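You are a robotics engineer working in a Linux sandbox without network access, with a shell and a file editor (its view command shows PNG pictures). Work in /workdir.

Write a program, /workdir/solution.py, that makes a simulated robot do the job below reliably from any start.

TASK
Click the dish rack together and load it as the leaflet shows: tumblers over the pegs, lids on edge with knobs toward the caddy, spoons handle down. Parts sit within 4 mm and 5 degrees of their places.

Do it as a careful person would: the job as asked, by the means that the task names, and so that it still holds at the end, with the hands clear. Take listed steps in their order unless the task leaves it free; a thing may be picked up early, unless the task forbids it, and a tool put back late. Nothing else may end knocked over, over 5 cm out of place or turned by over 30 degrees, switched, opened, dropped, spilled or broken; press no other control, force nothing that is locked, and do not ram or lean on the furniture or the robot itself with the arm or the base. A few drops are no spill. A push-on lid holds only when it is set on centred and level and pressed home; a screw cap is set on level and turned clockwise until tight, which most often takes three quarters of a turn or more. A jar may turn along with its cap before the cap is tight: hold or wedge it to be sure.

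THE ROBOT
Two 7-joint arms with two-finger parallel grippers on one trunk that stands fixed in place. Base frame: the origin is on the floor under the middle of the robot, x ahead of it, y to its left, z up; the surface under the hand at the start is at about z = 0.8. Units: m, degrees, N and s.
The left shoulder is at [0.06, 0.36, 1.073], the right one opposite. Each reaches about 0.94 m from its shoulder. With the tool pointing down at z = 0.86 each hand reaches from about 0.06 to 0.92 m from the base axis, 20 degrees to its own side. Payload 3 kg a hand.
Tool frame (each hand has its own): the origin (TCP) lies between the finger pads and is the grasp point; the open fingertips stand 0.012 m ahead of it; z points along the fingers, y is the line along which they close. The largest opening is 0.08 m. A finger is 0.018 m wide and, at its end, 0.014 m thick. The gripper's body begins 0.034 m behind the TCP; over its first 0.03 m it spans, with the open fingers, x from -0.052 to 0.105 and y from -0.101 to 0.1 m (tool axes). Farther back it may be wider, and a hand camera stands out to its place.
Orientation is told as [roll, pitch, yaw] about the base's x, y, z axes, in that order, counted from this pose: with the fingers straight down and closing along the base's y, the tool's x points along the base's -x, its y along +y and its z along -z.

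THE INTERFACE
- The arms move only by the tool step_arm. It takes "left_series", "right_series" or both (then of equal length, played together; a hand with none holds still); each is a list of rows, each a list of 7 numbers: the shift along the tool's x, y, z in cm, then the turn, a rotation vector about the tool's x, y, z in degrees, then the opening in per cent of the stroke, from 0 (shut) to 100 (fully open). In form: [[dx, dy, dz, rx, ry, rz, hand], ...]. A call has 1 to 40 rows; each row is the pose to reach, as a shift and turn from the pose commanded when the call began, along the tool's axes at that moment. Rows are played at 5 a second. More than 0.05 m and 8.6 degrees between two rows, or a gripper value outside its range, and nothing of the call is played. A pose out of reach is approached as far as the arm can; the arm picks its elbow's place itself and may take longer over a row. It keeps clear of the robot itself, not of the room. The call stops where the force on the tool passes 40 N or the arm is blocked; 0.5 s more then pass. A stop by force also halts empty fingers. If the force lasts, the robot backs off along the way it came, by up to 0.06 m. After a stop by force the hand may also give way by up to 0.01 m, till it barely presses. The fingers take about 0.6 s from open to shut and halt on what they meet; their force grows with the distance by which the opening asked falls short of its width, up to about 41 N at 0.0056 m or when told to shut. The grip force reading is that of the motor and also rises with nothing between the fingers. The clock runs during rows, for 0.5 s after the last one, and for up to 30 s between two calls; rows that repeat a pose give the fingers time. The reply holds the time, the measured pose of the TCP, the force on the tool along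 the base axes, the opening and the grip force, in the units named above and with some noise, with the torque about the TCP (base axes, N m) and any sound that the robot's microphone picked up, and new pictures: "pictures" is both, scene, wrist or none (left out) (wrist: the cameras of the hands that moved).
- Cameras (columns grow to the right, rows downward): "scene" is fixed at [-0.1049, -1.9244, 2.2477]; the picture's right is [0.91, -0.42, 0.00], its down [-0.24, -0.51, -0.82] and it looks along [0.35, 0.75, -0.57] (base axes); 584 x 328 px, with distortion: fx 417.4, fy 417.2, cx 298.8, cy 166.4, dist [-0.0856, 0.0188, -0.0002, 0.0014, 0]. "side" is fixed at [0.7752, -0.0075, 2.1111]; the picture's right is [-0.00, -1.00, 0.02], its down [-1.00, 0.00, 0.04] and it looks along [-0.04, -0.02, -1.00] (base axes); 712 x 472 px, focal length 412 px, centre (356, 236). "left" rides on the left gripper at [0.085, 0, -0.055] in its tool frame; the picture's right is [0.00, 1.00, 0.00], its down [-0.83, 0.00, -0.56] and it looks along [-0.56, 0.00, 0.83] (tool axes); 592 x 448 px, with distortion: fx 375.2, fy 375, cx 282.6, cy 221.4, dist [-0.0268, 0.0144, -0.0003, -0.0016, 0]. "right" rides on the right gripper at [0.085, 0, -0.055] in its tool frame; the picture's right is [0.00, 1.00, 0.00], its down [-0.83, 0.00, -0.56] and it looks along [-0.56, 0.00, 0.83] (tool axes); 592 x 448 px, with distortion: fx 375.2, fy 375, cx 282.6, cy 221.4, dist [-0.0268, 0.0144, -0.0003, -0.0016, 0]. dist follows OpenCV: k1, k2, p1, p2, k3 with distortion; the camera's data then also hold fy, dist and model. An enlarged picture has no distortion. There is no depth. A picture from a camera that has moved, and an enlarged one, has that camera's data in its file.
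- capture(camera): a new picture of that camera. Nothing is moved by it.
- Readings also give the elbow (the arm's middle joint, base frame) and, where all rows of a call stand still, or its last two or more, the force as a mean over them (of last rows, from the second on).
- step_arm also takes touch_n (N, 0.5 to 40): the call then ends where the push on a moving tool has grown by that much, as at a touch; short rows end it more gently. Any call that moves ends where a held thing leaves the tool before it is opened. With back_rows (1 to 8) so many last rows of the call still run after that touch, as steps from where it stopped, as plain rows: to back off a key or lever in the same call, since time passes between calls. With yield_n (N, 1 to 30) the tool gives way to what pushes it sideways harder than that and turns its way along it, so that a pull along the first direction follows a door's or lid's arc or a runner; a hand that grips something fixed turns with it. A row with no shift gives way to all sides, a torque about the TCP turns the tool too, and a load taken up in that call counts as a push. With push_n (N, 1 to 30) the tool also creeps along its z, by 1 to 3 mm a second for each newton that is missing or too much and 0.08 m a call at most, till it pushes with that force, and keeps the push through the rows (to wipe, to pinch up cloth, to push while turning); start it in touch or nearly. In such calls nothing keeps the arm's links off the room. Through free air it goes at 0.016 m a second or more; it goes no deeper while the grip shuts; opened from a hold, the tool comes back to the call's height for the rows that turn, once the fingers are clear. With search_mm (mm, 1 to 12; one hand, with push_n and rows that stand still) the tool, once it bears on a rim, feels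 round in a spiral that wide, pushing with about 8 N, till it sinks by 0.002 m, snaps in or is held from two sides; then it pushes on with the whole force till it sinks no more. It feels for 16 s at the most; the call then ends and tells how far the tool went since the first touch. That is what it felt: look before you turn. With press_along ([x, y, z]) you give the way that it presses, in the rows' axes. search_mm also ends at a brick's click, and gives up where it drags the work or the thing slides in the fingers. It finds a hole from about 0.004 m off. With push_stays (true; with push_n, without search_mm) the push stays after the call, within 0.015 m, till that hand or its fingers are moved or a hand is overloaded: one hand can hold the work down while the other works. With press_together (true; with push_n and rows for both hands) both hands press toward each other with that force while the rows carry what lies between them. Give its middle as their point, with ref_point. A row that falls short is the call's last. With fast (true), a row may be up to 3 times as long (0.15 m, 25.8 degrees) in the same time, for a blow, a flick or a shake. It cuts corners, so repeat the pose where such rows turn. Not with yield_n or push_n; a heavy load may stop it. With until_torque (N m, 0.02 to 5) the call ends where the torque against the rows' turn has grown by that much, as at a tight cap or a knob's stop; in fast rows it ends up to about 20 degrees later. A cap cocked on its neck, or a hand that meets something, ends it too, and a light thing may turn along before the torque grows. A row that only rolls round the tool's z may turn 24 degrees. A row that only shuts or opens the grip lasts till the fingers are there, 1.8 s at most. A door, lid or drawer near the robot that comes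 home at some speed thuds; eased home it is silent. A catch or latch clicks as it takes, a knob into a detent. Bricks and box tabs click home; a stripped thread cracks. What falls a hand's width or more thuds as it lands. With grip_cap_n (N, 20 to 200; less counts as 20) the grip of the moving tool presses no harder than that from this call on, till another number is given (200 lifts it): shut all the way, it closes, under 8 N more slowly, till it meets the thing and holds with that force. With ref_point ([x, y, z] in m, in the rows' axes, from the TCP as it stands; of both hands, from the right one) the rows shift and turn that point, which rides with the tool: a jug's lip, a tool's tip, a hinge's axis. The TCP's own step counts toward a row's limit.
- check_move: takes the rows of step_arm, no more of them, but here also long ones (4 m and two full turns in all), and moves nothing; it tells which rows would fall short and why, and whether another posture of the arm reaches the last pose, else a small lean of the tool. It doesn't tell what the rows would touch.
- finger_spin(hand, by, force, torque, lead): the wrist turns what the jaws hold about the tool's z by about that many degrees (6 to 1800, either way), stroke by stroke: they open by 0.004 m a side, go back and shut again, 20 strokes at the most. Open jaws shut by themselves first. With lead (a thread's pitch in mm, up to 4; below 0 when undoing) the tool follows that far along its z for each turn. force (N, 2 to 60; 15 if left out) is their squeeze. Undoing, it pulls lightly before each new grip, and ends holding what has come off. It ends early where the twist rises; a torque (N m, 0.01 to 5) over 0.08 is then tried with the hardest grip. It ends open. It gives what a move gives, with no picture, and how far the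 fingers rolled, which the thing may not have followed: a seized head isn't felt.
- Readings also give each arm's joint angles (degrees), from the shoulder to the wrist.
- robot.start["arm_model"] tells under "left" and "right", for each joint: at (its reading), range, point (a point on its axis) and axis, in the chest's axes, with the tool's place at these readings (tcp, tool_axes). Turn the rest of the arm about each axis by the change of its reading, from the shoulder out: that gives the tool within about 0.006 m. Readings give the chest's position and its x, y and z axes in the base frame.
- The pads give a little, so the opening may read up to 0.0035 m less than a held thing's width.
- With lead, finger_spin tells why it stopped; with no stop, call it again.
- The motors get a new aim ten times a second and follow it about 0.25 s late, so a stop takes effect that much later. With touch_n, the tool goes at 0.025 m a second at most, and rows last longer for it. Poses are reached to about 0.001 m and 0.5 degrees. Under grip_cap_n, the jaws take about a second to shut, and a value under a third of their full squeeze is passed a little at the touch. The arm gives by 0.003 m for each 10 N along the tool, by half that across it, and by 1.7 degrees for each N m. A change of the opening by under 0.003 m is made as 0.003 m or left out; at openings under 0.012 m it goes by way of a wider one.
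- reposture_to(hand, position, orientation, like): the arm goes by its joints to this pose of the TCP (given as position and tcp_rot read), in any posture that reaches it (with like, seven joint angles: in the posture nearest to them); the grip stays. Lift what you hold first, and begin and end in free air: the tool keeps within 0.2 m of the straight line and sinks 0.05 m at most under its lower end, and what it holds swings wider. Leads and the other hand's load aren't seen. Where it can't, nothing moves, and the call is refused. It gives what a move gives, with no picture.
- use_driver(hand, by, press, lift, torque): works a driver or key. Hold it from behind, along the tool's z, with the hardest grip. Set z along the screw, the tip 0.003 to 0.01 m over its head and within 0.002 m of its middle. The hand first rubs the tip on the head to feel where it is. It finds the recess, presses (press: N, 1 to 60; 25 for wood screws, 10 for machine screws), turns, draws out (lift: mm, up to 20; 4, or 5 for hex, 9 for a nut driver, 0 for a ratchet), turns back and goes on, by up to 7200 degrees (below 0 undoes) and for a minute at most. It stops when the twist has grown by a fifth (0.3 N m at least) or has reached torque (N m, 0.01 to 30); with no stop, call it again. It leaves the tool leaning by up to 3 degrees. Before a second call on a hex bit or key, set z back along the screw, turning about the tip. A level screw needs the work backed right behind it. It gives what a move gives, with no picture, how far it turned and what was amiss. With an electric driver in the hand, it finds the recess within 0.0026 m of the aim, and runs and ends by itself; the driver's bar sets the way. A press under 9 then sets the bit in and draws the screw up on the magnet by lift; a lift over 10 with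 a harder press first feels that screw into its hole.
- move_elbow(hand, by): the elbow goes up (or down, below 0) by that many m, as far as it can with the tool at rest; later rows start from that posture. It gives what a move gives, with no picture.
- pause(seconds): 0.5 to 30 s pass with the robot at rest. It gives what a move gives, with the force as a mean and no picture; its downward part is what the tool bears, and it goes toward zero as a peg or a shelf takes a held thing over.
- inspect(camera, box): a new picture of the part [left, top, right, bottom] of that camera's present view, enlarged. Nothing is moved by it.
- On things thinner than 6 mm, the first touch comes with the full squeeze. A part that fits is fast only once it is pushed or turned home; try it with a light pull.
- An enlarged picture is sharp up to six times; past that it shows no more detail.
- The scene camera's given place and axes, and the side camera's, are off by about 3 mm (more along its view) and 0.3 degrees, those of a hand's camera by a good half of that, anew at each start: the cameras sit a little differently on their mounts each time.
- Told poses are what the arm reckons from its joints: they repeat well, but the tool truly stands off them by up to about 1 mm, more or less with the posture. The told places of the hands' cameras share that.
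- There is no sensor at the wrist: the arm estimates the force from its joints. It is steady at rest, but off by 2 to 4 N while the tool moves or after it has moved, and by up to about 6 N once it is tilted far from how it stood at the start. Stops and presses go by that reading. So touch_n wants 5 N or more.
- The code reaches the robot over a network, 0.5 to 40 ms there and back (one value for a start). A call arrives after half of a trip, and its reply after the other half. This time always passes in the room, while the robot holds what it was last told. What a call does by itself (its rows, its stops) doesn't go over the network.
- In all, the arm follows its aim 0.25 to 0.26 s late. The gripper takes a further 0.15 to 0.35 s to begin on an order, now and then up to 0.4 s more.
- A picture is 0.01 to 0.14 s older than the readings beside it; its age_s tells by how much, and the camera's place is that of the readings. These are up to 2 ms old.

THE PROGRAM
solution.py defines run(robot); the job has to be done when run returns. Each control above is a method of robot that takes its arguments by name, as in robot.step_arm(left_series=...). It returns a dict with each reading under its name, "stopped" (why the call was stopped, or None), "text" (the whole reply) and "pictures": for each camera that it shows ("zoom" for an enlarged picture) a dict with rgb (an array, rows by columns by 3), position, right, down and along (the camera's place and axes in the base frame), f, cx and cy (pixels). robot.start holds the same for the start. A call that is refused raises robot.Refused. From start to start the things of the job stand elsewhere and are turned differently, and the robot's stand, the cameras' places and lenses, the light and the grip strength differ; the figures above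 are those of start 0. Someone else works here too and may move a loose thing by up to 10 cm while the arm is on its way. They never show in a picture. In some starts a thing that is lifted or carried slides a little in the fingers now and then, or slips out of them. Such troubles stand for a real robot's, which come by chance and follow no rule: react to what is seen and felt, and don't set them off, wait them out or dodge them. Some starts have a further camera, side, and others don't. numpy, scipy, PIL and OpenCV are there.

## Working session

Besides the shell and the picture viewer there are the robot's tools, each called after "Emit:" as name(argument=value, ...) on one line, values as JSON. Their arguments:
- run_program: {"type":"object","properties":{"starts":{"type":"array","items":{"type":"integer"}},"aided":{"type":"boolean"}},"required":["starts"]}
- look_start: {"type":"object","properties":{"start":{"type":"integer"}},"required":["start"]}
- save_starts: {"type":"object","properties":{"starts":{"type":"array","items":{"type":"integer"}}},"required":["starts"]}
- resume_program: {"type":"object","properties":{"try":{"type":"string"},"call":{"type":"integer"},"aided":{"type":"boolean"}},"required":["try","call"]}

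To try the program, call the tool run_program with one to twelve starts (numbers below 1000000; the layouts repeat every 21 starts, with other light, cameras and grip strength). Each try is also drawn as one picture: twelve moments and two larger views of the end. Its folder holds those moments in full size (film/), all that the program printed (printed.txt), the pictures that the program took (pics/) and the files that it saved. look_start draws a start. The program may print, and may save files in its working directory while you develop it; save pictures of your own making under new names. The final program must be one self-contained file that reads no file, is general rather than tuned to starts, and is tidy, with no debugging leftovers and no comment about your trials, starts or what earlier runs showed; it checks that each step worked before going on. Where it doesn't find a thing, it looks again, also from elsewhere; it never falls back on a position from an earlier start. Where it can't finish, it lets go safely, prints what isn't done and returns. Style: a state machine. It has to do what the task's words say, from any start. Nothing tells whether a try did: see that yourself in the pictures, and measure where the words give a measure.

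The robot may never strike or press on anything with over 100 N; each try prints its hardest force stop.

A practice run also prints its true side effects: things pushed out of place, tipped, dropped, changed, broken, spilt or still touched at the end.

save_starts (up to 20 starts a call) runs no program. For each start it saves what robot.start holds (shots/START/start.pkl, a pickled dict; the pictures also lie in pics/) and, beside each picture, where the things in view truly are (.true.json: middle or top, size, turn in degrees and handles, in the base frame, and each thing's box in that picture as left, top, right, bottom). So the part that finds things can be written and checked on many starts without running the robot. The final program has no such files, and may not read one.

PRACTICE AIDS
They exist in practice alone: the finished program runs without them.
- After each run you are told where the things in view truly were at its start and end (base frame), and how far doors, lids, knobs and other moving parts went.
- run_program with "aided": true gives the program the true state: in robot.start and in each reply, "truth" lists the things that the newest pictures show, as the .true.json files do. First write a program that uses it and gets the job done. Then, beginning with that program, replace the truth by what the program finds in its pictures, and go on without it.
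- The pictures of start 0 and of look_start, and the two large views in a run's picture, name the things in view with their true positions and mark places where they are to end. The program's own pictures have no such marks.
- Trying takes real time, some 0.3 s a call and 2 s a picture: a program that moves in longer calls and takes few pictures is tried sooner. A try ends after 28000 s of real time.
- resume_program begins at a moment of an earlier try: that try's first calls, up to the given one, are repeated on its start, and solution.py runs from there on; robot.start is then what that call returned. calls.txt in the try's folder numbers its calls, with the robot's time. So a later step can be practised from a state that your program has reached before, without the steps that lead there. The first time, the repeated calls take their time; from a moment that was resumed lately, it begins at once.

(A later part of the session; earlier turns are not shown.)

View /workdir/v/ends_411_403.png

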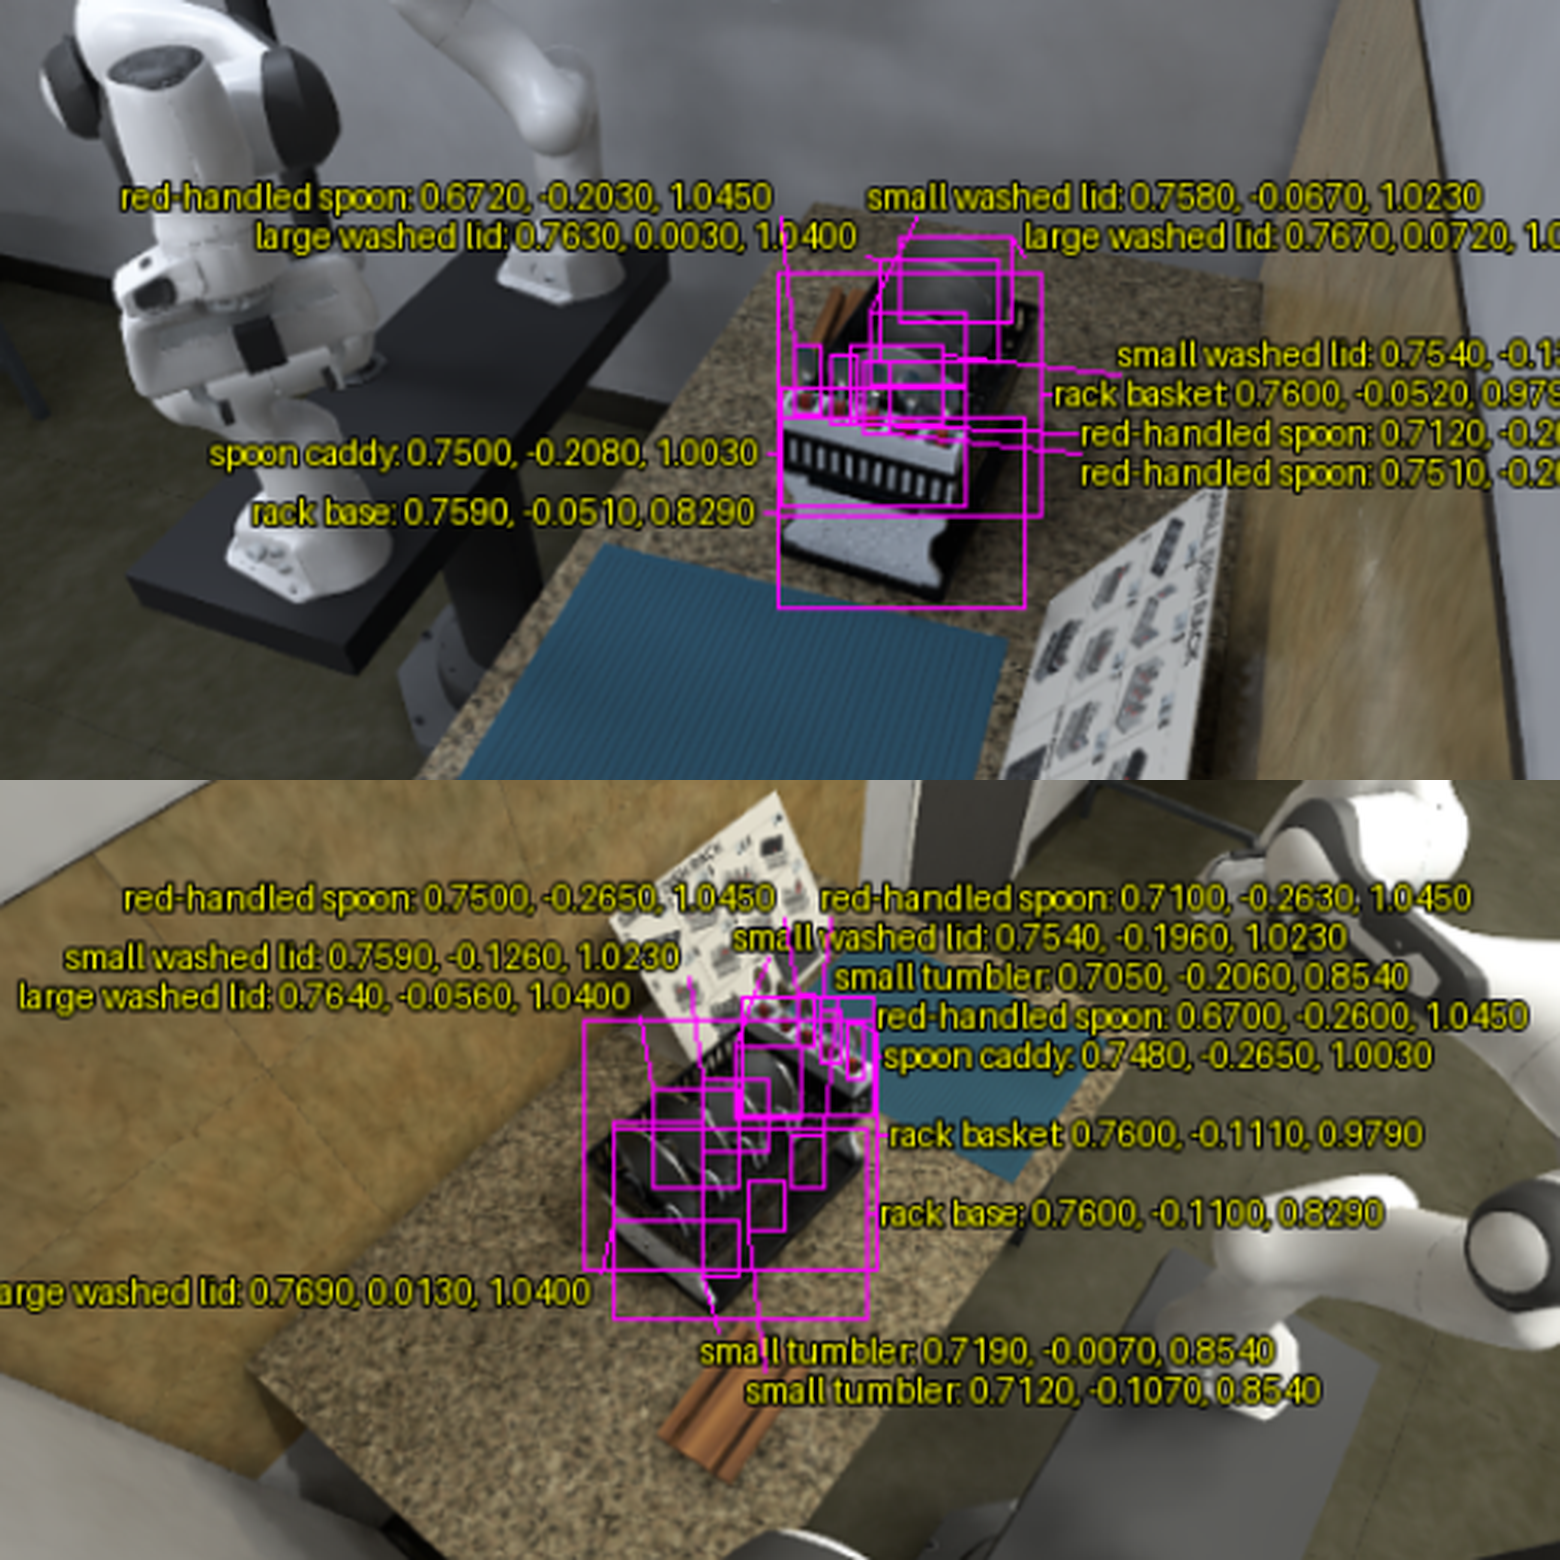

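```bash
cd /workdir && for d in runs/075_start*; do cmp -s solution.py $d/solution.py || echo "differs $d"; done; python -m py_compile solution.py && echo compiles; grep -nE "\bopen\(|pickle|np\.load|imread|imwrite|truth|/workdir" solution.py; grep -nE "^(import|from) " solution.py; grep -n "^def run" solution.py; wc -l solution.py; cat runs/075_start*/printed.txt | sort | uniq -c
```

```text
compiles
7:import contextlib
8:import functools
9:import itertools
10:import math
11:from dataclasses import dataclass, replace
13:import cv2
14:import numpy as np
15:from numpy.linalg import inv, norm
16:from scipy.linalg import eigvalsh
17:from scipy.ndimage import map_coordinates
18:from scipy.sparse.csgraph import dijkstra
19:from scipy.spatial import ConvexHull
20:from scipy.spatial.distance import cdist
21:from scipy.spatial.transform import Rotation
2225:def run(robot):
2226 solution.py
     12 The rack is clicked together and loaded.
      2 approach: the small lid is no longer where it was
      1 approach: the spoon is no longer where it was
      2 approach: the tumbler is no longer where it was
      1 carry: the tumbler has left the hand
      1 grasp: the basket has left the hand
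      1 grasp: the large lid has left the hand
      1 grasp: the panel has left the hand
      2 grasp: the small lid has left the hand
      2 grasp: the spoon has left the hand
```

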